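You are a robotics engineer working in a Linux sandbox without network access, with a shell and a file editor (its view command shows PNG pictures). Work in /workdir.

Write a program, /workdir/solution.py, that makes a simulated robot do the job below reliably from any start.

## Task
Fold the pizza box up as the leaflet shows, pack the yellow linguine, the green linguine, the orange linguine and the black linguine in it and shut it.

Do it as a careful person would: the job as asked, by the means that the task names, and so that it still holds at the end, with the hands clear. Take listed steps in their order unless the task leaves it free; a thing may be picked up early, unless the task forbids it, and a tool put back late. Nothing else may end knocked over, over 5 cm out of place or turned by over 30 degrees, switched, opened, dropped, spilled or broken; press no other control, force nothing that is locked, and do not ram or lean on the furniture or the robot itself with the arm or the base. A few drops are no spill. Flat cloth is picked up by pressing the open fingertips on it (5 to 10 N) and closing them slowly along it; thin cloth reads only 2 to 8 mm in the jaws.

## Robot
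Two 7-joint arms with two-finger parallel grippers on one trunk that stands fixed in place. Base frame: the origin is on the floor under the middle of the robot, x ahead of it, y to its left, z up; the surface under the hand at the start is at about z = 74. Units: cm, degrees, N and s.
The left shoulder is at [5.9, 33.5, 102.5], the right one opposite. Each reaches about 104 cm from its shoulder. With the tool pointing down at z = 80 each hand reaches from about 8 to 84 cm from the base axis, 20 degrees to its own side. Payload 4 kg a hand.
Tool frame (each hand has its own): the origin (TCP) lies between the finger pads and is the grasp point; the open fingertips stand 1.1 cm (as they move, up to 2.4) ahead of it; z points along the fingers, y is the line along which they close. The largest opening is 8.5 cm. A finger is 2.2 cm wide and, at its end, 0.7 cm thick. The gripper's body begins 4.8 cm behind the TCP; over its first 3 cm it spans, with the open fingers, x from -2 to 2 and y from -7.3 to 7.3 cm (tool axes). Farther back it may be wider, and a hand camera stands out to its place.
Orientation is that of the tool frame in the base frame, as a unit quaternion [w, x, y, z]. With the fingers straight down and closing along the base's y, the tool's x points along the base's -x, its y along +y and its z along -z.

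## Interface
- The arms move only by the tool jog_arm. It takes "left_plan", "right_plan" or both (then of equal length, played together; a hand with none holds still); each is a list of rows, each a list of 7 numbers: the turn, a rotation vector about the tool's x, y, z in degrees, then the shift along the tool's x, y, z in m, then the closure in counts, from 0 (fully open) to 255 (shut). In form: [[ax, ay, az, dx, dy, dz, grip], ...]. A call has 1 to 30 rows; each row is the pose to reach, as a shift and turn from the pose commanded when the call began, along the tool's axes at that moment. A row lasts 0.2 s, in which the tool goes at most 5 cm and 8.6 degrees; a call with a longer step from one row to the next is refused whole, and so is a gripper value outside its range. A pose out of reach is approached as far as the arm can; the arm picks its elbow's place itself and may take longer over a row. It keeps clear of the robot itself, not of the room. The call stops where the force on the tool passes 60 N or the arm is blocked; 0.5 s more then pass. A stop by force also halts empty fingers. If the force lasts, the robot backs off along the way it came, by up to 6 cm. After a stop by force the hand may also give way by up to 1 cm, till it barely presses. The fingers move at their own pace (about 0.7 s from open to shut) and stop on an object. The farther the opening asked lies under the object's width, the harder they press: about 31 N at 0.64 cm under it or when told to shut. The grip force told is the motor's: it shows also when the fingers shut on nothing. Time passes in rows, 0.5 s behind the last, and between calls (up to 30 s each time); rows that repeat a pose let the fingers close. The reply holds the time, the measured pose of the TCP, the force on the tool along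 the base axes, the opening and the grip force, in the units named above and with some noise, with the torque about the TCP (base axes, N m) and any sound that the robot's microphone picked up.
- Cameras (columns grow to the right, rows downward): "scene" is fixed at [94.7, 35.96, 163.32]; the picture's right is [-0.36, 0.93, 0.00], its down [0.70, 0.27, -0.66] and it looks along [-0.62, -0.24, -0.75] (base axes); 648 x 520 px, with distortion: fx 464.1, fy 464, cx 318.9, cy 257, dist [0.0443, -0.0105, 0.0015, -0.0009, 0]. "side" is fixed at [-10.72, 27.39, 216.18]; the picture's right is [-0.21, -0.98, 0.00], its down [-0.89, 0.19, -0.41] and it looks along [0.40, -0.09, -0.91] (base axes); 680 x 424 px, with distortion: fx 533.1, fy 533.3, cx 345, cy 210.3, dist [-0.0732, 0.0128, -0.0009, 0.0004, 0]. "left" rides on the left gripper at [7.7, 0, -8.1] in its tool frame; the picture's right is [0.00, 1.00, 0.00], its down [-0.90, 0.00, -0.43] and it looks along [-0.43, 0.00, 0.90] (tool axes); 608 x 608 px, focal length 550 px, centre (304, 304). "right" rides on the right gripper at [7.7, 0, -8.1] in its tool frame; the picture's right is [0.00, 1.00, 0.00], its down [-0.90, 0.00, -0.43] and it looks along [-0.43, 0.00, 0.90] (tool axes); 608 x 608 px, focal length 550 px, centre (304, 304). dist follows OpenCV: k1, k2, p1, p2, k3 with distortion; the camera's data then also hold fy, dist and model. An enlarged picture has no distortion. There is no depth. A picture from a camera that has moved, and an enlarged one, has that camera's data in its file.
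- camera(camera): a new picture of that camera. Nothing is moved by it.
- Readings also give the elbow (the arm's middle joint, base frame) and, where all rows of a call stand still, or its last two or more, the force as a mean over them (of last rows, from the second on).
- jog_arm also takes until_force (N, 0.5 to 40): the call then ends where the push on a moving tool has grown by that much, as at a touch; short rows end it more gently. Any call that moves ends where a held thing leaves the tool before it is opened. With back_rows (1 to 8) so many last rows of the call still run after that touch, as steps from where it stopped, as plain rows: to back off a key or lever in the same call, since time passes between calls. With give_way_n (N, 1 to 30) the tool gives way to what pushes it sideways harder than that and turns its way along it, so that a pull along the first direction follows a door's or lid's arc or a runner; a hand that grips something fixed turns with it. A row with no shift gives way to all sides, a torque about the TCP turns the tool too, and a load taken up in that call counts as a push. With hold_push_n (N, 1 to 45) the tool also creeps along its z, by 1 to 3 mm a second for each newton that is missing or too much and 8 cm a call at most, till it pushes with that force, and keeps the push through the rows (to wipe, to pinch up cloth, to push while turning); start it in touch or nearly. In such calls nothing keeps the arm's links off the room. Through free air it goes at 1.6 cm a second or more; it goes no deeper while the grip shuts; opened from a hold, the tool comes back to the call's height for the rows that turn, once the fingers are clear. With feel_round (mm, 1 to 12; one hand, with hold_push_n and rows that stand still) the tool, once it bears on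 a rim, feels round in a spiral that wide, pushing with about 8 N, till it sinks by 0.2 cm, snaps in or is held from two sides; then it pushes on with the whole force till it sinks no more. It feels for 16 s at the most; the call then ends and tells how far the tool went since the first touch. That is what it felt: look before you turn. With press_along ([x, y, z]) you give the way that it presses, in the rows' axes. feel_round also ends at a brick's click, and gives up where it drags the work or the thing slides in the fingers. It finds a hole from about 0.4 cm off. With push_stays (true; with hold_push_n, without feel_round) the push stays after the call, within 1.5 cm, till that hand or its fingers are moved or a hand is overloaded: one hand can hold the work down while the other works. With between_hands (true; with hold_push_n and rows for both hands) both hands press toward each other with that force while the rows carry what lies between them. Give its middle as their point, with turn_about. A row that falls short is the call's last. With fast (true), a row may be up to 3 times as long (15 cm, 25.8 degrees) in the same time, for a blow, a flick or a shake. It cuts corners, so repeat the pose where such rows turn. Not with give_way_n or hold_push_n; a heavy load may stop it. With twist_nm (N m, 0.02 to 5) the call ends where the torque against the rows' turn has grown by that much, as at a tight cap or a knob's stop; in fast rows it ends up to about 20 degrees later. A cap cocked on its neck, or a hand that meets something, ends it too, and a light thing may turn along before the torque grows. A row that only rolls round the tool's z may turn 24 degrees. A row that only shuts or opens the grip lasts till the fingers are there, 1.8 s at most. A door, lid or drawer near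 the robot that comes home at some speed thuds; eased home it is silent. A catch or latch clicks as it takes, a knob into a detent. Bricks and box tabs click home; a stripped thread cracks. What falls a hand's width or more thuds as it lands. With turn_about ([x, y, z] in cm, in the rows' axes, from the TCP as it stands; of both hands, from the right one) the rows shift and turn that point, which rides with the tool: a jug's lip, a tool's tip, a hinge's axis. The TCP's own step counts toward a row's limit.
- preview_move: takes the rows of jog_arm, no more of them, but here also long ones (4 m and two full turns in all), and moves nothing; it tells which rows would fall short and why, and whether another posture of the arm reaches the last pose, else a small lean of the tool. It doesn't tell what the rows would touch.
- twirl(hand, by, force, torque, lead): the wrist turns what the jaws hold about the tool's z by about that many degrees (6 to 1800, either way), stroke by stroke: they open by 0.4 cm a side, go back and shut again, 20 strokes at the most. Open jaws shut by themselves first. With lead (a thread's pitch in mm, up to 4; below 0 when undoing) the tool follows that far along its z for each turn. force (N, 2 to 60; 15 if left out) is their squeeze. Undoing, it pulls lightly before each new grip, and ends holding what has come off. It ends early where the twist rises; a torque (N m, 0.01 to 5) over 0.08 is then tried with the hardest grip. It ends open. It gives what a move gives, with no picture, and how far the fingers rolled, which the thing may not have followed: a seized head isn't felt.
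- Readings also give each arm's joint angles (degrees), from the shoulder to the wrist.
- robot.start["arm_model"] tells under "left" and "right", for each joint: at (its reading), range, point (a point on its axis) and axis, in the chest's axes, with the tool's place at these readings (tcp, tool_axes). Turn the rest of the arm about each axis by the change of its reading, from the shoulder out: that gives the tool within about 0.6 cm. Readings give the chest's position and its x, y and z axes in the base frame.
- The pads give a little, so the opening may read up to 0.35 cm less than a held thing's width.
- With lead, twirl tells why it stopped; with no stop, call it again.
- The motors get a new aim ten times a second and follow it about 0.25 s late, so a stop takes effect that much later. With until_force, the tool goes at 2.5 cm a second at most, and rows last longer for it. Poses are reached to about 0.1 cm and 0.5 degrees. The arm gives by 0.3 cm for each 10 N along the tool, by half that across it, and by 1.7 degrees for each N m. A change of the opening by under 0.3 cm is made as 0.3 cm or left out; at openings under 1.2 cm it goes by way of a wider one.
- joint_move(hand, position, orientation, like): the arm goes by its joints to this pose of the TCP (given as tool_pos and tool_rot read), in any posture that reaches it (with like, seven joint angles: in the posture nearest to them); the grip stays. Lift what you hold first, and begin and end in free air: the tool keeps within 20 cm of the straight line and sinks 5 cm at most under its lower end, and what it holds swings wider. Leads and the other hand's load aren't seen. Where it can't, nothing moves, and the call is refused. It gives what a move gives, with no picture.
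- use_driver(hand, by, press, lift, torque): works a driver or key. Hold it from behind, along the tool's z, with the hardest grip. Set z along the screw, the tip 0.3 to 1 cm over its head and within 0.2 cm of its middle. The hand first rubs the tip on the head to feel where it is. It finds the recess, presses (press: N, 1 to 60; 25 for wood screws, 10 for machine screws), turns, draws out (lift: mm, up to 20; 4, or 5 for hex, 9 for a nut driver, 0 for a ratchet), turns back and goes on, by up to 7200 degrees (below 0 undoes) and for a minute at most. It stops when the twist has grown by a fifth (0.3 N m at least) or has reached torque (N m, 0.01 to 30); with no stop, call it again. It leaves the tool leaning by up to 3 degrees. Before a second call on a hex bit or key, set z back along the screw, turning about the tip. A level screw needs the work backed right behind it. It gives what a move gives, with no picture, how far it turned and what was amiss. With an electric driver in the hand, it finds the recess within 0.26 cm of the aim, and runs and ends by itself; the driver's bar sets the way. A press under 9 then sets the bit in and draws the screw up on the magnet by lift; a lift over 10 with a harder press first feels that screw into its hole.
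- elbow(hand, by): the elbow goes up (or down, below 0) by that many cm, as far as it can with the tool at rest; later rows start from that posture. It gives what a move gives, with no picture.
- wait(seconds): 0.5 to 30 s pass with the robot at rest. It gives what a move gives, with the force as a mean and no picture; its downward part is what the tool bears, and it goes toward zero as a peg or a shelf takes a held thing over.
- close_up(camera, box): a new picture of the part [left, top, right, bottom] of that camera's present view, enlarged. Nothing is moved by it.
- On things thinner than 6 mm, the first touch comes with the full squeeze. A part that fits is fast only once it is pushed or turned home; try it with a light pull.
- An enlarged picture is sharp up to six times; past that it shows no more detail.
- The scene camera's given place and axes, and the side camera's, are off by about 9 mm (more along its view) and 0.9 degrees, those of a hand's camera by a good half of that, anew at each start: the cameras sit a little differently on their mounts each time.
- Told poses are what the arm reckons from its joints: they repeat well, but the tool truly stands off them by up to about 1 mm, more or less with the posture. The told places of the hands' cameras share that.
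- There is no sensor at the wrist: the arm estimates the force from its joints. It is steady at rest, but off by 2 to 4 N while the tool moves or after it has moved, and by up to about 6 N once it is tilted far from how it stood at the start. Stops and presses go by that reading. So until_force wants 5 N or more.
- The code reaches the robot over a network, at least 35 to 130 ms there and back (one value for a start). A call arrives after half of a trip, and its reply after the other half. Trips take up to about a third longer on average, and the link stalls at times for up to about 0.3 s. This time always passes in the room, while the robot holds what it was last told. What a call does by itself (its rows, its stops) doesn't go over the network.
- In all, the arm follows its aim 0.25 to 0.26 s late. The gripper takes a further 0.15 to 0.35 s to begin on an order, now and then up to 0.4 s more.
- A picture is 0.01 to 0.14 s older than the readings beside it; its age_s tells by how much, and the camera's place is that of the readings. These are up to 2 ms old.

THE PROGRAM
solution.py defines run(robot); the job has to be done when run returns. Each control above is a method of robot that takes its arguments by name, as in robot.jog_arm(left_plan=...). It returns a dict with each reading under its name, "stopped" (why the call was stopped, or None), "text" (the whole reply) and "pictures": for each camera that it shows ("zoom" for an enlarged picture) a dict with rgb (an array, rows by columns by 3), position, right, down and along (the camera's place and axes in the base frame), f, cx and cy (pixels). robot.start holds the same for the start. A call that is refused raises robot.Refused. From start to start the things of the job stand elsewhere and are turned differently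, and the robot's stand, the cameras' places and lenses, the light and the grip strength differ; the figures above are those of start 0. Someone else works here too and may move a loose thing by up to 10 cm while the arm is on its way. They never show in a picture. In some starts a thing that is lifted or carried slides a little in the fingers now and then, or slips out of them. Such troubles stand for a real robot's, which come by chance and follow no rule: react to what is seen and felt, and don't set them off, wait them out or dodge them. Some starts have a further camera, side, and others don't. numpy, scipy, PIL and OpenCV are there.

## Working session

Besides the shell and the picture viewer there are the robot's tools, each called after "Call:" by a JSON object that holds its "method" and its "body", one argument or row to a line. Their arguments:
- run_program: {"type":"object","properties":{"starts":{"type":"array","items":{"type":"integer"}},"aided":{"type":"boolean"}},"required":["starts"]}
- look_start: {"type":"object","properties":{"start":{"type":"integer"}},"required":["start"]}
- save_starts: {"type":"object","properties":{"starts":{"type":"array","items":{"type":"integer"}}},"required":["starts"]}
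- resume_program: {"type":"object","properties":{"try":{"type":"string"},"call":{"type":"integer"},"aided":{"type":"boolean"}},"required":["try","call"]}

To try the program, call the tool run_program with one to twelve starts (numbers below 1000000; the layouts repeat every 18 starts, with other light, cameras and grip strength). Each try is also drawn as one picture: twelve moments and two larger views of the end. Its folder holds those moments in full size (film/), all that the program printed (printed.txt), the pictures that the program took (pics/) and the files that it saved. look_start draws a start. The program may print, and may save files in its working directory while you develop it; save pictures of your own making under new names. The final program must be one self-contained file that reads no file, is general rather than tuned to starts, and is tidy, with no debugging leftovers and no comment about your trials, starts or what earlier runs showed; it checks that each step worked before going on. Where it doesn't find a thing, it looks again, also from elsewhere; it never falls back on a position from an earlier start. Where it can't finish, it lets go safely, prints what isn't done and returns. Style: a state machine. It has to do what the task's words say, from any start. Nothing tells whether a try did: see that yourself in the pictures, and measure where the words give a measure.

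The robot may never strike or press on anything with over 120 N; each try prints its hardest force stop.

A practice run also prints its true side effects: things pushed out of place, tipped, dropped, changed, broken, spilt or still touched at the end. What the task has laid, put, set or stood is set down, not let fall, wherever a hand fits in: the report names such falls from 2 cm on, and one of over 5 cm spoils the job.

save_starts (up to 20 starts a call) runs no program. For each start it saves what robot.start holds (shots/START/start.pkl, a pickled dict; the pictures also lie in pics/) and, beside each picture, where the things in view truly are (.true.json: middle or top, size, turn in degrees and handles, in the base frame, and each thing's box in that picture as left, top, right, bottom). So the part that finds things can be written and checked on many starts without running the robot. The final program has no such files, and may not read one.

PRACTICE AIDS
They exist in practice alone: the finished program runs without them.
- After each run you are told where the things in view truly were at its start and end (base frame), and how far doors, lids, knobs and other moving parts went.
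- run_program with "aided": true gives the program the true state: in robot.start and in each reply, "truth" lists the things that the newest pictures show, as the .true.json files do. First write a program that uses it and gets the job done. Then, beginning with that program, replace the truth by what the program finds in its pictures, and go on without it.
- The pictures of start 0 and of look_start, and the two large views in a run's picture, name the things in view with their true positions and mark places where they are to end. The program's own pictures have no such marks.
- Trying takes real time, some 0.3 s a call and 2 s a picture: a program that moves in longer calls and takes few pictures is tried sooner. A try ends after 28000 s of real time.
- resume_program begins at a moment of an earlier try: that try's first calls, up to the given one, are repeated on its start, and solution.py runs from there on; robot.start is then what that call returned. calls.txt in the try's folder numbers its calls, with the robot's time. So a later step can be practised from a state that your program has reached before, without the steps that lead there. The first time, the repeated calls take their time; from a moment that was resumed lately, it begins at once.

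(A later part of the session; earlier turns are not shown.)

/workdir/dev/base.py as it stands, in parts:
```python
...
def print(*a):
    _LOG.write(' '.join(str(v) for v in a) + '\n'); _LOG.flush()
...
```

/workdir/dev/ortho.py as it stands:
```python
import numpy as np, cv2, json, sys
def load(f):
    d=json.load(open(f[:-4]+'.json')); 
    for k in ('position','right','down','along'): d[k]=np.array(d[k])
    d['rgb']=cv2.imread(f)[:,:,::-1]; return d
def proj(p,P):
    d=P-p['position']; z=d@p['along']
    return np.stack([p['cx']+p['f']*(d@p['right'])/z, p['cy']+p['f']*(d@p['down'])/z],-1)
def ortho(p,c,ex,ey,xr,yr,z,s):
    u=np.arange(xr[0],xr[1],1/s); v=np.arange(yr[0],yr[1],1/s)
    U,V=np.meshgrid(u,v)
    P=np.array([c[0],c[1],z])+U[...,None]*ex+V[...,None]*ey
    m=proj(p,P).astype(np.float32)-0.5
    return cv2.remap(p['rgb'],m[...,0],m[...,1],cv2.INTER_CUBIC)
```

```bash
cd /workdir; for r in 020 021 022 023; do echo "=== $r"; awk '/^def run/{f=1} f' runs/${r}*/solution.py | cut -c1-250; cat runs/${r}*/log.txt | cut -c1-200; done
```

```text
=== 020
def run(robot):
    g = Dev(robot); g.refr(); h = 'left'
    G = 120
    def P(y, z, lean=0, G=G): return ((0, y, z), ori(180, 90, lean), -1, G)
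    g.pgo(h, [P(15, 11, 10), P(15, 6, 10)], step=3)
    for y, z, l in [(12, 6.3, 10), (10.5, 6.8, 10), (9.5, 7, 10), (8, 7, 5), (7, 6.6, 0), (6.2, 5.8, 0), (5.9, 5, 0), (5.9, 4.2, -5), (6.1, 3.4, -5)]:
        g.pgo(h, [P(y, z, l)], step=0.6); g.refr(); g.pst(f'{y},{z}', h, -1)
        if z in (6.6, 5.8, 4.2, 3.4): g.zoom('scene', g.W((0, 8, 4)), 13)
12,6.3 pad[0.07,11.96,6.31] w=4.48 t=211 FW=57 IW=42 LBE=82 LFE=82 LS=76 RBE=86 RFE=83 RS=76 WT=2 box=[-0.0,-0.0,0.1],2,0 |l [0.07,14.17,5.92] F[1,3,2]
10.5,6.8 pad[0.08,10.57,6.81] w=4.48 t=212 FW=67 IW=42 LBE=82 LFE=82 LS=76 RBE=86 RFE=83 RS=76 WT=2 box=[-0.0,-0.0,0.1],2,0 |l [0.08,12.78,6.42] F[1,4,1]
9.5,7 pad[0.09,9.55,7.05] w=4.48 t=214 FW=73 IW=44 LBE=82 LFE=84 LS=76 RBE=86 RFE=84 RS=76 WT=3 box=[-0.0,-0.0,0.1],2,0 |l [0.09,11.75,6.66] F[2,4,2]
8,7 pad[0.06,8.08,7.05] w=4.48 t=216 FW=82 IW=47 LBE=82 LFE=87 LS=76 RBE=86 RFE=87 RS=76 WT=4 box=[-0.0,-0.0,0.1],2,0 |l [0.07,10.31,6.85] F[1,3,1]
7,6.6 pad[0.14,7.09,6.69] w=4.48 t=218 FW=89 IW=52 LBE=82 LFE=89 LS=76 RBE=86 RFE=89 RS=76 WT=5 box=[-0.0,-0.0,0.1],2,0 |l [0.15,9.32,6.67] F[0,3,3]
6.2,5.8 pad[0.13,6.25,5.9] w=4.51 t=219 FW=91 IW=65 LBE=82 LFE=93 LS=76 RBE=86 RFE=93 RS=76 WT=9 box=[-0.0,-0.0,0.1],2,0 |l [0.13,8.5,5.88] F[-1,4,4]
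5.9,5 pad[0.14,5.72,5.38] w=4.61 t=220 FW=90 IW=74 LBE=82 LFE=91 LS=76 RBE=86 RFE=92 RS=76 WT=9 box=[-0.0,-0.0,0.1],2,0 |l [0.14,8.02,5.35] F[0,2,7]
5.9,4.2 pad[0.16,5.48,4.83] w=4.64 t=221 FW=89 IW=83 LBE=82 LFE=89 LS=76 RBE=86 RFE=89 RS=76 WT=9 box=[-0.0,-0.0,0.1],2,0 |l [0.16,7.79,4.99] F[0,0,8]
6.1,3.4 pad[0.13,5.17,4.36] w=4.77 t=222 FW=88 IW=86 LBE=82 LFE=89 LS=77 RBE=86 RFE=89 RS=77 WT=9 box=[-0.0,-0.0,0.1],2,0 |l [0.14,7.55,4.5] F[0,-5,12]
=== 021
def run(robot):
    g = Dev(robot); g.refr(); h = 'left'
    def P(y, z, lean=0, G=255): return ((0, y, z), ori(180, 90, lean), -1, G)
    def O(y, z, lean, w): return ((0, y, z), ori(180, 90, lean), 1, int(255 * (1 - w / 8.5)))
    g.pgo(h, [P(15, 11, 20), P(15, 6, 20)], step=3)
    g.pgo(h, [P(y, z, l) for y, z, l in [(12, 6.5, 20), (9.5, 7.3, 20), (8, 7.3, 20), (7, 6.9, 20), (6.2, 6, 15), (5.9, 5.2, 10), (5.9, 4.4, 5), (6.0, 3.8, 5)]], step=0.8)
    g.upd(robot.wait(seconds=5)); g.refr(); g.pst('over', h, -1)
    g.pgo(h, [P(5.9, 5.2, 10), P(6.2, 6, 15), P(8, 7.5, 20), P(11, 9, 20)], step=1); g.refr(); g.pst('rel', h, -1)
    g.pgo(h, [O(14, 8, 30, 5), O(14, 8, 30, 5), O(14, 3, 30, 5)], step=2); g.refr(); g.pst('rel', h, -1)
    for w in [O(11, 3.4, 30, 5), O(8.9, 3.8, 30, 4.2), O(8.9, 3, 25, 4), O(8.9, 2.5, 15, 3.6), O(8.9, 2.2, 5, 3), O(8.9, 1.8, 0, 2.2), O(8.9, 1.5, 0, 1.5), O(8.9, 1.5, 0, 0.9), O(8.9, 1.5, 0, 0.3)]:
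        r = g.pgo(h, [w, w, w], step=0.6); g.refr(); g.pst(str(w[0]), h, 1)
        if 'click' in r['text']: print(r['text'][-300:])
    g.zoom('scene', g.W((0, 8, 4)), 13)
    g.pgo(h, [O(10.4, 1.5, 0, 4)] * 4 + [O(10.4, 9, 0, 4)], step=2); g.refr(); g.st('free')
    g.zoom('scene', g.W((0, 8, 4)), 13)
over pad[0.14,5.91,4.49] w=0.0 t=220 FW=91 IW=97 LBE=82 LFE=92 LS=80 RBE=86 RFE=92 RS=80 WT=12 box=[-0.0,-0.0,0.1],2,0 |l [0.14,5.91,4.49] F[-1,4,13]
rel pad[0.1,11.05,9.07] w=0.0 t=222 FW=52 IW=53 LBE=82 LFE=82 LS=79 RBE=86 RFE=83 RS=79 WT=2 box=[-0.0,-0.0,0.1],2,0 |l [0.1,11.05,9.07] F[0,1,1]
rel pad[0.01,9.7,5.52] w=4.99 t=224 FW=47 IW=53 LBE=82 LFE=82 LS=79 RBE=86 RFE=83 RS=79 WT=1 box=[-0.0,-0.0,0.1],2,0 |l [-0.01,11.86,4.26] F[0,3,2]
(0, 11, 3.4) pad[0.11,11.06,3.37] w=5.04 t=226 FW=56 IW=53 LBE=82 LFE=82 LS=79 RBE=86 RFE=83 RS=79 WT=1 box=[-0.0,-0.0,0.1],2,0 |l [0.12,8.88,4.63] F[1,3,0]
STOP stopped in row 5 (left hand): the held thing left the tool; the comman
(0, 8.9, 3.8) pad[0.09,9.23,3.75] w=4.4 t=230 FW=82 IW=53 LBE=82 LFE=87 LS=78 RBE=86 RFE=87 RS=78 WT=-6 box=[-0.0,-0.0,0.1],2,0 |l [0.09,7.32,4.85] F[1,5,0]
(0, 8.9, 3) pad[0.07,9.23,3.69] w=4.29 t=231 FW=82 IW=62 LBE=82 LFE=87 LS=78 RBE=86 RFE=87 RS=78 WT=-7 box=[-0.0,-0.0,0.1],2,0 |l [0.08,7.27,4.58] F[-1,9,13]
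(0, 8.9, 2.5) pad[0.07,9.35,3.59] w=4.08 t=233 FW=81 IW=77 LBE=82 LFE=87 LS=77 RBE=86 RFE=87 RS=78 WT=-9 box=[-0.0,-0.0,0.1],2,0 |l [0.08,7.37,4.08] F[-2,11,20]
(0, 8.9, 2.2) pad[0.09,9.27,3.64] w=4.08 t=235 FW=83 IW=78 LBE=82 LFE=88 LS=77 RBE=86 RFE=88 RS=78 WT=-4 box=[-0.0,-0.0,0.1],2,0 |l [0.1,7.23,3.8] F[-1,7,22]
(0, 8.9, 1.8) pad[0.07,9.68,3.58] w=4.08 t=236 FW=79 IW=82 LBE=82 LFE=87 LS=77 RBE=86 RFE=87 RS=78 WT=2 box=[-0.0,-0.0,0.1],2,0 |l [0.07,7.64,3.58] F[-2,6,27]
(0, 8.9, 1.5) pad[0.11,10.17,3.3] w=4.08 t=237 FW=73 IW=90 LBE=82 LFE=85 LS=77 RBE=86 RFE=85 RS=78 WT=2 box=[-0.0,-0.0,0.1],2,0 |l [0.11,8.13,3.29] F[-2,7,28]
(0, 8.9, 1.5) pad[0.1,10.57,3.14] w=4.08 t=239 FW=68 IW=95 LBE=82 LFE=83 LS=77 RBE=86 RFE=83 RS=78 WT=3 box=[-0.0,-0.0,0.1],2,0 |l [0.1,8.53,3.13] F[-3,9,27]
(0, 8.9, 1.5) pad[0.12,11.01,2.96] w=4.08 t=240 FW=62 IW=100 LBE=82 LFE=82 LS=78 RBE=86 RFE=83 RS=78 WT=3 box=[-0.0,-0.0,0.1],2,0 |l [0.12,8.97,2.95] F[-2,10,25]
free t=243 FW=52 IW=56 LBE=82 LFE=82 LS=77 RBE=86 RFE=83 RS=78 box=[-0.0,-0.0,0.1],2,0 |l [-0.07,8.39,8.85] F[1,1,1] |r [0.06,-2.0,0.79] F[-1,-4,31]
=== 022
def run(robot):
    g = Dev(robot); g.refr(); h = 'left'
    def P(y, z, lean=0, G=255): return ((0, y, z), ori(180, 90, lean), -1, G)
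    def O(y, z, lean, w): return ((0, y, z), ori(180, 90, lean), 1, int(255 * (1 - w / 8.5)))
    g.pgo(h, [P(15, 11, 20)], step=3)
    g.unhold('right', 8)
    g.hold('right', (0, -4), ori(180, 270, 35), g=255, n=30); g.refr()
    g.pgo(h, [P(15, 11, 20), P(15, 6, 20)], step=3)
    g.pgo(h, [P(y, z, l) for y, z, l in [(12, 6.5, 20), (9.5, 7.3, 20), (8, 7.3, 20), (7, 6.9, 20)]], step=0.8)
    for y, z, l in [(6.2, 6, 15), (5.9, 5.2, 10), (5.7, 4.4, 5), (5.7, 3.8, 0), (5.7, 3.2, 0), (5.8, 2.6, 0), (6, 2.0, 0)]:
        g.pgo(h, [P(y, z, l)], step=0.6); g.refr(); g.st(f'{y},{z}')
    g.zoom('scene', g.W((0, 8, 4)), 13)
    g.upd(robot.wait(seconds=5)); g.refr(); g.pst('over', h, -1)
    g.pgo(h, [P(5.7, 3.2, 0), P(5.9, 5.2, 10), P(6.2, 6, 15), P(8, 7.5, 20), P(11, 9, 20)], step=1); g.refr(); g.pst('rel', h, -1)
STOP stopped in row 16 (right hand): the force on the tool changed by as mu
6.2,6 t=227 FW=91 IW=62 LFE=92 LS=76 RBE=86 RFE=92 RS=76 WT=8 box=[0.0,0.1,0.1],2,0 |l [0.01,6.17,6.12] F[0,4,4] |r [-0.03,-3.99,0.37] F[-4,-2,31]
5.9,5.2 t=228 FW=91 IW=73 LFE=92 LS=76 RBE=86 RFE=92 RS=76 WT=9 box=[0.0,0.1,0.1],2,0 |l [0.01,5.99,5.59] F[0,5,9] |r [-0.03,-3.99,0.37] F[-4,-2,30]
5.7,4.4 t=229 FW=91 IW=80 LFE=92 LS=77 RBE=86 RFE=92 RS=77 WT=10 box=[0.0,0.1,0.1],2,0 |l [0.04,5.83,5.19] F[-1,9,16] |r [-0.05,-3.99,0.37] F[-3,-2,30]
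5.7,3.8 t=230 FW=91 IW=85 LFE=92 LS=78 RBE=86 RFE=92 RS=78 WT=11 box=[0.0,0.1,0.1],2,0 |l [0.05,5.8,4.95] F[-3,8,21] |r [-0.03,-3.99,0.37] F[-3,-2,30]
5.7,3.2 t=231 FW=91 IW=91 LFE=92 LS=78 RBE=86 RFE=92 RS=78 WT=11 box=[0.0,0.1,0.1],2,0 |l [0.11,5.68,4.66] F[-3,8,24] |r [-0.03,-3.99,0.37] F[-3,-2,30]
5.8,2.6 t=232 FW=91 IW=96 LFE=92 LS=79 RBE=86 RFE=92 RS=79 WT=13 box=[-0.0,0.1,0.1],2,0 |l [0.14,5.54,4.3] F[-2,6,27] |r [-0.04,-3.99,0.37] F[-3,-2,30]
6,2.0 t=233 FW=91 IW=101 LFE=92 LS=80 RBE=86 RFE=92 RS=80 WT=15 box=[-0.0,0.1,0.1],2,0 |l [0.18,5.46,3.88] F[-1,2,30] |r [-0.03,-3.99,0.37] F[-3,-2,30]
over pad[0.16,5.58,2.67] w=0.0 t=239 FW=89 IW=114 LFE=89 LS=84 RBE=86 RFE=89 RS=84 WT=26 box=[-0.0,0.1,0.1],2,0 |l [0.16,5.58,2.67] F[3,-3,10]
rel pad[0.05,11.01,8.94] w=0.0 t=242 FW=52 IW=64 LFE=82 LS=79 RBE=86 RFE=83 RS=79 WT=11 box=[-0.0,0.1,0.1],2,0 |l [0.05,11.01,8.94] F[1,1,2]
=== 023
def run(robot):
    g = Dev(robot); g.refr(); h = 'left'
    def P(y, z, lean=0, G=255): return ((0, y, z), ori(180, 90, lean), -1, G)
    def O(y, z, lean, w): return ((0, y, z), ori(180, 90, lean), 1, int(255 * (1 - w / 8.5)))
    g.pgo(h, [P(15, 11, 20)], step=3)
    g.unhold('right', 8)
    g.hold('right', (0, -4), ori(180, 270, 35), g=255, n=40); g.refr()
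    g.crack('left', (0, 13.6), (0, 1), 4.1, 180, ov=1.7, top=3.3, via=[(0, 19, 9)]); g.refr(); g.st('cr')
    g.pgo(h, [P(19, 7, 20), P(19, 7, 20), P(19, 0.6, 20)], step=3)
    g.pgo(h, [P(y, z, l) for y, z, l in [(17.5, 0.6, 20), (16.3, 1.6, 20), (15, 2.4, 20), (13.5, 2.8, 20)]], step=0.8); g.refr(); g.st('a')
    for y, z, l in [(12.3, 2.7, 15), (11.5, 2.3, 10), (11, 1.7, 5), (10.8, 1.2, 0), (10.8, 0.8, 0)]:
        g.pgo(h, [P(y, z, l)], step=0.6); g.refr(); g.st(f'{y},{z}', (h,))
    g.upd(robot.wait(seconds=5)); g.refr(); g.pst('over', h, -1)
    g.zoom('scene', g.W((0, 8, 4)), 13)
    g.pgo(h, [P(11, 1.7, 5), P(12, 3, 15), P(14, 4, 20), P(16, 7, 20)], step=1); g.refr(); g.pst('rel', h, -1)
    g.zoom('scene', g.W((0, 8, 4)), 13)
STOP stopped in row 17 (right hand): the force on the tool changed by as mu
STOP stopped in row 13 (left hand): the force on the tool changed by as muc
touch pad[0.08,18.68,0.07] w=6.56 t=196 LBE=82 LFE=82 LS=76 RBE=86 RFE=83 RS=76 box=[0.0,0.0,0.1],2,0 |l [0.07,15.42,0.4] F[0,2,2]
cracked pad[0.13,14.94,3.95] w=6.75 t=200 IW=62 LBE=82 LFE=82 LS=76 RBE=86 RFE=83 RS=76 WT=7 box=[0.1,-0.1,0.1],2,0 |l [0.15,11.58,4.23] F[0,12,12]
off t=202 IW=28 LBE=82 LFE=82 LS=76 RBE=86 RFE=83 RS=76 WT=1 box=[0.1,-0.1,0.1],2,0
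cr t=202 IW=28 LBE=82 LFE=82 LS=76 RBE=86 RFE=83 RS=76 WT=1 box=[0.0,0.0,0.1],2,0 |l [-0.04,15.57,7.35] F[0,0,1] |r [0.0,-3.96,0.34] F[-5,-4,40]
a t=206 FW=13 IW=79 LBE=82 LFE=82 LS=76 RBE=86 RFE=83 RS=76 WT=13 box=[0.0,0.0,0.1],2,0 |l [0.02,13.78,2.74] F[0,7,1] |r [0.01,-3.97,0.34] F[-5,-4,40]
12.3,2.7 t=207 FW=11 IW=109 LBE=82 LFE=82 LS=76 RBE=86 RFE=83 RS=76 WT=12 box=[0.0,0.0,0.1],2,0 |l [0.03,12.72,2.65] F[0,9,2]
11.5,2.3 t=208 FW=4 IW=132 LBE=82 LFE=82 LS=76 RBE=86 RFE=83 RS=76 WT=9 box=[0.0,0.0,0.1],2,0 |l [0.08,11.68,2.35] F[1,8,4]
11,1.7 t=210 FW=1 IW=146 LBE=82 LFE=82 LS=76 RBE=86 RFE=83 RS=76 WT=9 box=[0.0,0.0,0.1],2,0 |l [0.01,11.08,1.78] F[0,5,4]
10.8,1.2 t=211 IW=155 LBE=82 LFE=82 LS=76 RBE=86 RFE=83 RS=76 WT=8 box=[0.0,0.0,0.1],2,0 |l [-0.02,10.77,1.39] F[0,4,4]
10.8,0.8 t=212 IW=155 LBE=82 LFE=82 LS=76 RBE=86 RFE=83 RS=76 WT=14 box=[0.0,0.0,0.1],2,0 |l [-0.04,10.67,1.11] F[0,2,8]
over pad[-0.03,10.65,1.1] w=0.0 t=217 IW=155 LBE=82 LFE=82 LS=76 RBE=86 RFE=83 RS=76 WT=14 box=[-0.0,-0.0,0.1],2,0 |l [-0.03,10.65,1.1] F[0,3,8]
rel pad[0.01,16.03,7.04] w=0.0 t=220 IW=92 LBE=82 LFE=82 LS=76 RBE=86 RFE=83 RS=76 WT=2 box=[-0.0,-0.0,0.1],2,0 |l [0.01,16.03,7.04] F[1,1,1]
```

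```bash
cd /workdir; python3 -c "
import pickle,json,numpy as np
s=pickle.load(open('shots/0/start.pkl','rb'))
print(s.keys())
print(json.dumps(s['arm_model'],default=lambda o:o.tolist()))
for k,v in s['pictures'].items(): print(k,{a:(b if a!='rgb' else b.shape) for a,b in v.items()})
print(s['text'][:1500])
"; cat shots/0/pics/*right*.true.json | head -c 2500
```

```text
dict_keys(['stopped', 'text', 'time', 'left_tool_pos', 'left_tool_rot', 'left_contact_force', 'left_torque', 'left_grip_width', 'left_finger_force', 'left_joint angles', 'left_elbow', 'right_tool_pos', 'right_tool_rot', 'right_contact_force', 'right_torque', 'right_grip_width', 'right_finger_force', 'right_joint angles', 'right_elbow', 'chest position', 'chest axes', 'pictures', 'arm_model'])
{"left": {"at": [-6.98, 22.85, 36.41, 74.56, -13.36, 86.81, -138.08], "range": [[-175.0, 175.0], [-126.0, 126.0], [-175.0, 175.0], [2.0, 145.0], [-175.0, 175.0], [-117.0, 117.0], [-175.0, 175.0]], "point": [[6.0, 33.0, -12.84], [5.93, 33.53, 0.0], [13.97, 35.16, 19.39], [22.48, 35.68, 38.63], [38.37, 49.13, 37.32], [46.25, 56.18, 36.73], [46.26, 56.16, 19.98]], "axis": [[0.0, 0.0, -1.0], [-0.1215, 0.9926, 0.0], [0.3854, 0.0472, 0.9215], [-0.6407, 0.7324, 0.2305], [0.7427, 0.6673, -0.0558], [-0.6684, 0.7438, -0.0003], [0.0001, -0.0003, -1.0]], "slides": [false, false, false, false, false, false, false], "tcp": [46.26, 56.16, 5.78], "tool_axes": [[-1.0, -0.0004, -0.0001], [-0.0004, 1.0, -0.0003], [0.0001, -0.0003, -1.0]]}, "right": {"at": [51.01, 22.8, 4.7, 77.48, -1.85, 79.79, 133.63], "range": [[-175.0, 175.0], [-126.0, 126.0], [-175.0, 175.0], [2.0, 145.0], [-175.0, 175.0], [-117.0, 117.0], [-175.0, 175.0]], "point": [[6.0, -33.0, -12.84], [6.42, -33.34, 0.0], [12.04, -27.4, 19.39], [16.71, -20.63, 38.77], [30.4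, -5.35, 35.05], [37.59, 2.21, 33.18], [37.58, 2.22, 16.43]], "axis": [[0.0, 0.0, 1.0], [-0.7772, 0.6292, 0.0], [-0.2438, -0.3012, -0.9219], [-0.7271, 0.6858, -0.0317], [-0.6793, -0.7121, 0.1773], [-0.7235, 0.6903, 0.0001], [0.0, -0.0001, 1.0]], "slides": [false, false, false, false, false, false, false], "tcp": [37.57, 2.22, 2.23], "tool_axes": [[-1.0, 0.0004, 0.0], [0.0004, 1.0, 0.0001], [0.0, 0.0001, -1.0]]}}
scene {'position': array([ 94.7 ,  35.96, 163.32]), 'right': array([-0.3599,  0.933 ,  0.    ]), 'down': array([ 0.6984,  0.2694, -0.6631]), 'along': array([-0.6187, -0.2387, -0.7485]), 'f': 464.1, 'cx': 318.9, 'cy': 257.0, 'fy': 464.0, 'dist': array([ 0.0443, -0.0105,  0.0015, -0.0009,  0.    ]), 'model': 'radial', 'age_s': 0.102, 'rgb': (520, 648, 3)}
right {'position': array([ 29.91,   2.14, 112.89]), 'right': array([-0.0015,  1.    ,  0.0017]), 'down': array([9.024e-01, 5.000e-04, 4.309e-01]), 'along': array([ 0.4309,  0.0022, -0.9024]), 'f': 550.0, 'cx': 304.0, 'cy': 304.0, 'age_s': 0.096, 'rgb': (608, 608, 3)}
left {'position': array([ 38.5 ,  56.18, 116.43]), 'right': array([-0.0019,  1.    ,  0.001 ]), 'down': array([0.9025, 0.0013, 0.4309]), 'along': array([ 0.4309,  0.0018, -0.9025]), 'f': 550.0, 'cx': 304.0, 'cy': 304.0, 'age_s': 0.113, 'rgb': (608, 608, 3)}
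side {'position': array([-10.72,  27.39, 216.18]), 'right': array([-0.2128, -0.9771,  0.    ]), 'down': array([-0.8917,  0.1943, -0.4088]), 'along': array([ 0.3994, -0.087 , -0.9126]), 'f': 533.1, 'cx': 345.0, 'cy': 210.3, 'fy': 533.3, 'dist': array([-0.0732,  0.0128, -0.0009,  0.0004,  0.    ]), 'model': 'radial', 'age_s': 0.089, 'rgb': (424, 680, 3)}
time: 0.0
left_tool_pos: [46.23, 56.18, 108.26]
left_tool_rot: [0.0, 0.0, 1.0, 0.0]
left_contact_force: [0.0, 0.0, 0.0]
left_torque: [0.0, 0.0, 0.0]
left_grip_width: 8.53
left_finger_force: 0.0
left_joint angles: [-7.0, 22.8, 36.4, 74.6, -13.4, 86.8, -138.1]
left_elbow: [22.49, 35.69, 141.12]
right_tool_pos: [37.57, 2.23, 104.68]
right_tool_rot: [0.0, 0.0, 1.0, 0.0]
right_contact_force: [0.0, 0.0, 0.0]
right_torque: [0.0, 0.0, 0.0]
right_grip_width: 8.53
right_finger_force: 0.1
right_joint angles: [51.0, 22.8, 4.7, 77.5, -1.9, 79.8, 133.6]
right_elbow: [16.73, -20.61, 141.2]
chest position: [-0.0, 0.01, 102.47]
chest axes: [[1.0, 0.0004, 0.0], [-0.0004, 1.0, 0.0], [0.0, 0.0, 1.0]]
{"time_s": 0.0, "things": [{"name": "pizza box", "centre": [38.1, -6.5, 74.1], "size": [16.3, 17.3, 0.3], "yaw": -167.0, "tilt": 0, "foot_top_z": [74.0, 74.3], "box": [8, 0, 324, 286]}, {"name": "linguine", "centre": [44.1, 33.6, 76.5], "size": [5.4, 5.3, 3.0], "yaw": 148.0, "tilt": 0, "foot_top_z": [75.0, 78.0]}, {"name": "pizza box inside", "top": [38.1, -6.7, 74.3], "size": [13.6, 13.6], "yaw": -167.0}, {"name": "linguine", "centre": [36.8, 38.1, 76.5], "size": [5.4, 5.3, 3.0], "yaw": -142.0, "tilt": 0, "foot_top_z": [75.0, 78.0]}, {"name": "linguine", "centre": [39.2, 25.8, 76.5], "size": [5.4, 5.3, 3.0], "yaw": -72.0, "tilt": 0, "foot_top_z": [75.0, 78.0]}, {"name": "linguine", "centre": [31.9, 30.3, 76.5], "size": [5.4, 5.3, 3.0], "yaw": -2.0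, "tilt": 0, "foot_top_z": [75.0, 78.0]}, {"name": "pizza box front wall", "centre": [35.6, 4.0, 74.1], "moves": "turns", "axis": [0.97, 0.23, 0.0], "pivot": [36.1, 1.9, 74.1], "now": -0.0, "shut_open": [90.0, 0.0], "box": [271, 0, 383, 239]}, {"name": "pizza box wall top", "centre": [35.0, 6.4, 74.1], "moves": "turns", "axis": [0.97, 0.23, 0.0], "pivot": [35.1, 6.1, 74.1], "now": -0.0, "shut_open": [90.0, 0.0], "box": [343, 0, 390, 223]}, {"name": "pizza box inner wall", "centre": [34.5, 8.8, 74.1], "handles": [[34.2, 10.1, 74.1]], "moves": "turns", "axis": [0.97, 0.23, 0.0], "pivot": [35.0, 6.8, 74.1], "now": 0.0, "shut_open": [90.0, 0.0], "box": [354, 0, 448, 221]}, {"name": "pizza box left front ear", "centre": [45.6, 6.6, 74.1], "handles": [[44.3, 8.4, 74.1]], "moves": "turns", "axis": [0.97, 0.23, 0.0], "pivot": [46.3, 3.9, 74.1], "now": -0.0, "shut_open": [90.0, 0.0], "box": [320, 228, 400, 289]}, {"name": "pizza box right front ear", "centre": [25.5, 1.9, 74.1], "handles": [[25.5, 4.0, 74.1]], "moves": "turns", "axis": [0.97, 0.23, 0.0], "pivot": [26.1, -0.8, 74.1], "now": -0.0, "shut_open": [90.0, 0.0]}, {"name": "pizza box left side", "centre": [48.1, -4.2, 74.1], "moves": "turns", "axis": [0.23, -0.97, 0.0], "pivot": [46.0, -4.7, 74.1], "now": 0.0, "shut_open": [90.0, 0.0], "box": [107, 240, 332, 333]}, {"name": "pizza box right side", "centre": [28.0, -8.9, 74.1], "moves": "turns", "axis": [-0.23, 0.97, 0.0], "pivot": [30.1, -8.4, 74.1], "now": 0.0, "shut_open": [90.0, 0.0], "box": [0, 0, 239, 59]}, {"name": "press bridge", "centre": [50.0, 59.5, 74.7], "size": [14.0, 2.8, 1.4], "yaw": -90.0, "tilt": 0, "foot_top_z": [74.0, 75.4]}, {"name": "thumb nut", "centre": [58.5, 46.0, 77.3], "size": [2.8, 2.8,
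```

```bash
cd /workdir; cat dev/ov.py; python3 -c "
import json,glob
for s in range(18):
    T={}
    for f in glob.glob(f'shots/{s}/pics/*.true.json'):
        for t in json.load(open(f))['things']:
            if 'pizza' not in t['name'] and 'linguine' not in t['name'] and 'centre' in t and t['centre'][1]<45: T[t['name']]=(t['centre'],t.get('size'),t.get('yaw'))
    print(s,T)
" | cut -c1-330; python3 -c "
import pickle
for s in range(18):
    d=pickle.load(open(f'shots/{s}/start.pkl','rb'))
    print(s,d['left_tool_pos'],d['left_joint angles'][6],d['right_tool_pos'],d['right_joint angles'][6],d['left_tool_rot'],d['right_tool_rot'],d['chest position'])
"
```

```text
import sys; sys.path.insert(0,'dev')
from ortho import *
import pickle
tiles=[]
for i in range(18):
    s=pickle.load(open(f'shots/{i}/start.pkl','rb'))
    p=s['pictures'].get('side') or s['pictures']['scene']
    p=s['pictures']['scene']
    for k in ('position','right','down','along'): p[k]=np.array(p[k])
    im=ortho(p,(0,0),np.array([0,-1,0.]),np.array([-1,0,0.]),(-45,70),(-95,-10),74,2.8)[:,:,::-1].copy()
    for x in range(20,100,20):
        cv2.line(im,(0,int((95-x)*2.8)),(8,int((95-x)*2.8)),(0,255,255),1); cv2.putText(im,str(x),(10,int((95-x)*2.8)+4),0,.35,(0,255,255))
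    for y in range(-60,50,20):
        cv2.putText(im,str(y),(int((45-y)*2.8)-8,im.shape[0]-3),0,.35,(0,255,255))
    cv2.putText(im,str(i),(im.shape[1]-30,20),0,.7,(0,0,255),2)
    tiles.append(im)
rows=[np.hstack(tiles[i:i+5]+[tiles[0]*0]*(5-len(tiles[i:i+5]))) for i in range(0,18,5)]
cv2.imwrite('m.jpg',np.vstack(rows))
0 {}
1 {'pasta nest board': ([47.2, 13.1, 74.5], [16.0, 17.0, 1.0], 118.0), 'press piston': ([65.5, 32.5, 75.4], [4.1, 4.1, 2.8], 90.0), 'thumb nut': ([73.5, 25.0, 77.3], [2.8, 2.8, 1.5], 90.0)}
2 {'pasta nest board': ([45.6, 7.8, 74.5], [16.0, 17.0, 1.0], 48.0), 'thumb nut': ([68.5, 26.0, 77.3], [2.8, 2.8, 1.5], 90.0), 'press piston': ([60.5, 27.5, 75.4], [4.1, 4.1, 2.8], 90.0), 'press spindle': ([75.5, 23.0, 78.2], [2.8, 2.8, 7.6], 90.0)}
3 {'pasta nest board': ([58.0, 16.7, 74.5], [16.0, 17.0, 1.0], -100.0), 'press piston': ([65.5, 37.5, 75.4], [4.1, 4.1, 2.8], 90.0)}
4 {'pasta nest board': ([46.7, 11.0, 74.5], [16.0, 17.0, 1.0], 47.0)}
5 {'pasta nest board': ([56.2, 10.0, 74.5], [16.0, 17.0, 1.0], 13.0)}
6 {'pasta nest board': ([50.4, 28.6, 74.5], [16.0, 17.0, 1.0], 130.0), 'thumb nut': ([68.5, 40.0, 77.3], [2.8, 2.8, 1.5], 90.0), 'press spindle': ([75.5, 43.0, 78.2], [2.8, 2.8, 7.6], 90.0)}
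7 {'thumb nut': ([63.5, 36.0, 77.3], [2.8, 2.8, 1.5], 90.0), 'pasta nest board': ([38.8, 20.8, 74.5], [16.0, 17.0, 1.0], -129.0), 'press piston': ([55.5, 37.5, 75.4], [4.1, 4.1, 2.8], 90.0)}
8 {'press piston': ([60.5, 42.5, 75.4], [4.1, 4.1, 2.8], 90.0), 'thumb nut': ([68.5, 35.0, 77.3], [2.8, 2.8, 1.5], 90.0), 'press spindle': ([75.5, 38.0, 78.2], [2.8, 2.8, 7.6], 90.0), 'pasta nest board': ([48.1, 27.1, 74.5], [16.0, 17.0, 1.0], -168.0), 'press parts block': ([75.5, 38.0, 75.8], [10.0, 19.0, 3.6], -90.0)}
9 {'pasta nest board': ([44.0, 11.3, 74.5], [16.0, 17.0, 1.0], 142.0)}
10 {'pasta nest board': ([44.8, 19.8, 74.5], [16.0, 17.0, 1.0], -152.0), 'press piston': ([60.5, 37.5, 75.4], [4.1, 4.1, 2.8], 90.0), 'thumb nut': ([68.5, 36.0, 77.3], [2.8, 2.8, 1.5], 90.0), 'press spindle': ([75.5, 33.0, 78.2], [2.8, 2.8, 7.6], 90.0)}
11 {'thumb nut': ([63.5, 36.0, 77.3], [2.8, 2.8, 1.5], 90.0), 'press piston': ([55.5, 37.5, 75.4], [4.1, 4.1, 2.8], 90.0), 'pasta nest board': ([37.7, 14.5, 74.5], [16.0, 17.0, 1.0], 157.0), 'press spindle': ([70.5, 33.0, 78.2], [2.8, 2.8, 7.6], 90.0)}
12 {'pasta nest board': ([54.4, 14.1, 74.5], [16.0, 17.0, 1.0], 76.0), 'thumb nut': ([68.5, 25.0, 77.3], [2.8, 2.8, 1.5], 90.0)}
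13 {'pasta nest board': ([33.0, 15.9, 74.5], [16.0, 17.0, 1.0], 103.0), 'thumb nut': ([58.5, 31.0, 77.3], [2.8, 2.8, 1.5], 90.0), 'press piston': ([50.5, 32.5, 75.4], [4.1, 4.1, 2.8], 90.0)}
14 {'thumb nut': ([58.5, 30.0, 77.3], [2.8, 2.8, 1.5], 90.0), 'pasta nest board': ([39.8, 15.9, 74.5], [16.0, 17.0, 1.0], -74.0), 'press spindle': ([65.5, 33.0, 78.2], [2.8, 2.8, 7.6], 90.0)}
15 {'pasta nest board': ([51.9, 20.2, 74.5], [16.0, 17.0, 1.0], 66.0)}
16 {'pasta nest board': ([52.4, 8.3, 74.5], [16.0, 17.0, 1.0], 94.0), 'thumb nut': ([68.5, 36.0, 77.3], [2.8, 2.8, 1.5], 90.0), 'press piston': ([60.5, 37.5, 75.4], [4.1, 4.1, 2.8], 90.0), 'press spindle': ([75.5, 33.0, 78.2], [2.8, 2.8, 7.6], 90.0)}
17 {}
0 [46.23, 56.18, 108.26] -138.1 [37.57, 2.23, 104.68] 133.6 [0.0, 0.0, 1.0, 0.0] [0.0, 0.0, 1.0, 0.0] [-0.0, 0.01, 102.47]
1 [51.55, 17.22, 98.19] 142.5 [50.29, -20.57, 103.67] 144.8 [0.0, 0.0, 1.0, 0.0] [0.001, -0.001, 1.0, 0.0] [0.01, -0.02, 102.48]
2 [53.38, 10.16, 97.74] 140.9 [48.55, -24.43, 106.17] 140.8 [0.0, 0.0, 1.0, 0.0] [0.0, 0.0, 1.0, 0.001] [0.0, 0.0, 102.48]
3 [48.34, 24.82, 107.59] 153.8 [44.08, -13.27, 108.25] 143.1 [0.0, 0.0, 1.0, 0.0] [0.001, -0.001, 1.0, -0.001] [-0.0, -0.0, 102.48]
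4 [44.7, 10.71, 107.61] 141.9 [48.01, -25.64, 102.98] 135.5 [0.0, 0.0, 1.0, 0.0] [0.0, 0.002, 1.0, 0.0] [0.01, -0.01, 102.5]
5 [50.25, 20.67, 102.98] 135.0 [49.0, -23.43, 98.69] 143.4 [0.001, 0.0, 1.0, -0.001] [0.0, -0.001, 1.0, 0.0] [0.0, 0.0, 102.47]
6 [47.57, 40.85, 100.91] -155.7 [37.29, -5.2, 104.62] 135.7 [0.0, 0.0, 1.0, 0.0] [0.001, 0.001, 1.0, 0.001] [-0.01, -0.0, 102.48]
7 [47.65, 26.24, 103.04] 125.2 [51.33, -17.85, 104.36] 143.7 [0.001, -0.001, 1.0, 0.001] [0.0, 0.0, 1.0, 0.0] [0.01, 0.01, 102.49]
8 [54.11, 43.42, 101.64] -151.3 [37.39, -3.96, 105.76] 134.3 [0.0, 0.0, 1.0, 0.0] [0.0, 0.0, 1.0, 0.0] [0.0, 0.0, 102.48]
9 [43.27, 15.58, 108.08] 147.7 [48.78, -23.98, 106.15] 143.5 [0.001, 0.0, 1.0, 0.0] [0.0, 0.002, 1.0, 0.0] [-0.02, 0.01, 102.49]
10 [49.45, 29.5, 99.21] 144.9 [44.38, -12.06, 106.48] 139.5 [0.0, 0.001, 1.0, 0.001] [0.0, 0.0, 1.0, -0.001] [-0.0, 0.01, 102.48]
11 [48.04, 25.55, 104.3] 159.4 [48.36, -24.8, 107.92] 142.6 [0.001, 0.0, 1.0, 0.0] [0.001, 0.0, 1.0, 0.0] [0.01, -0.0, 102.48]
12 [51.12, 18.35, 103.52] 146.0 [50.14, -21.0, 100.21] 139.7 [0.001, 0.0, 1.0, 0.0] [0.001, 0.0, 1.0, 0.0] [0.01, -0.0, 102.49]
13 [41.51, 19.77, 107.53] 150.9 [44.79, -10.37, 103.91] 138.5 [0.0, 0.0, 1.0, 0.0] [0.0, -0.001, 1.0, 0.0] [-0.01, -0.01, 102.48]
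14 [50.68, 19.44, 101.26] 149.6 [51.2, -18.21, 97.51] 140.6 [-0.001, 0.0, 1.0, 0.0] [0.0, 0.0, 1.0, 0.0] [0.0, -0.01, 102.45]
15 [47.51, 26.39, 103.36] 148.7 [51.59, -17.1, 102.13] 145.2 [0.001, 0.001, 1.0, 0.001] [0.0, 0.0, 1.0, 0.0] [-0.01, 0.02, 102.49]
16 [52.25, 15.09, 101.38] 147.8 [45.77, -29.42, 107.38] 142.2 [0.0, 0.0, 1.0, 0.0] [0.0, 0.0, 1.0, 0.0] [0.01, -0.03, 102.48]
17 [43.15, 15.86, 106.21] 145.8 [50.08, -21.1, 97.36] 142.9 [0.0, 0.0, 1.0, 0.0] [0.0, 0.0, 1.0, 0.0] [0.02, -0.01, 102.47]
```

```bash
cd /workdir; python3 dev/ov.py
```

```text
(no output)
```

View /workdir/m.jpg

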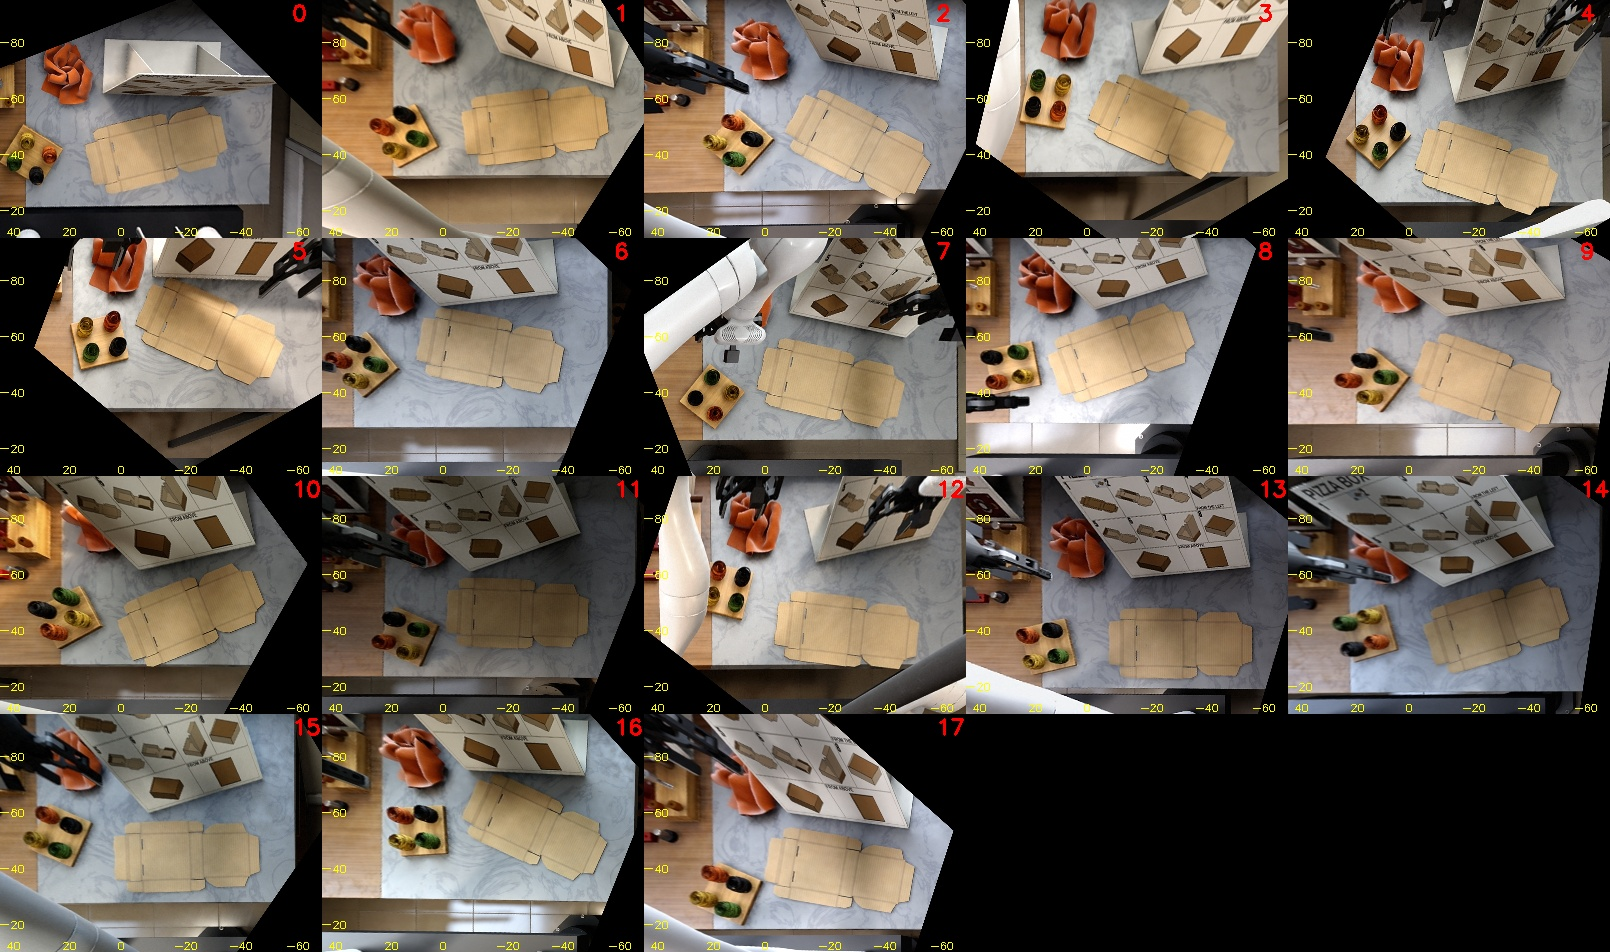

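```bash
cd /workdir; cat runs/028*/log.txt | cut -c1-260; python3 -c "
import pickle,cv2,numpy as np
t=[]
for s,i in ((18,7),(26,11),(23,9)):
    d=pickle.load(open(f'runs/043_start{s}/views.pkl','rb')); p=d['pics'][i]; im=p['rgb'].astype(np.float32)
    c=np.log((im[...,0]+6)/(im[...,2]+6)); g=np.clip((c+0.3)*200,0,255).astype(np.uint8)
    t.append(np.vstack([p['rgb'][:,:,::-1],cv2.cvtColor(g,cv2.COLOR_GRAY2BGR)]))
cv2.imwrite('m.jpg',np.hstack(t))
"
```

```text
s t=253 FW=91 IW=124 LBE=82 LFE=90 LS=87 RBE=86 RFE=90 RS=87 WT=55 box=[0.0,-0.0,0.2],2,0 |l [0.2,8.34,2.65] F[1,4,11] |r [-0.19,-3.92,10.18] F[0,1,0]
a :: every row is in reach
{'stopped': None, 'text': 'every row is in reach', 'every row is in reach': '', 'pictures': {}}
b :: right hand would fall short: row 1 (row 1: the arm would meet the other arm; short by 0.4 cm and 1.0 degrees; another posture of the arm reaches the last pose)
c :: right hand would fall short: row 1 (row 1: joint 4 at its end (1 is at the shoulder); short by 4.1 cm and 9.0 degrees; no clear posture reaches the last pose from here; it does with the tool turned by [-11.0, 10.0, 0.0] degrees about the base axes)
d :: every row is in reach
e :: right hand would fall short: row 1 (row 1: joint 4, 7 at its end (1 is at the shoulder); short by 2.3 cm and 5.0 degrees; no clear posture reaches the last pose from here; it does with the tool turned by [-12.0, 9.0, 3.0] degrees about the base axes)
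f :: right hand would fall short: row 1 (row 1: joint 4 at its end (1 is at the shoulder); short by 7.8 cm and 27.0 degrees; no clear posture reaches the last pose from here; it does with the tool turned by [-9.0, 2.0, -12.0] degrees about the base axes)
g :: right hand would fall short: row 1 (row 1: joint 4 at its end (1 is at the shoulder); short by 3.8 cm and 22.0 degrees; no clear posture reaches the last pose from here; it does with the tool turned by [-3.0, 12.0, 9.0] degrees about the base axes)
h :: every row is in reach
i :: every row is in reach
```

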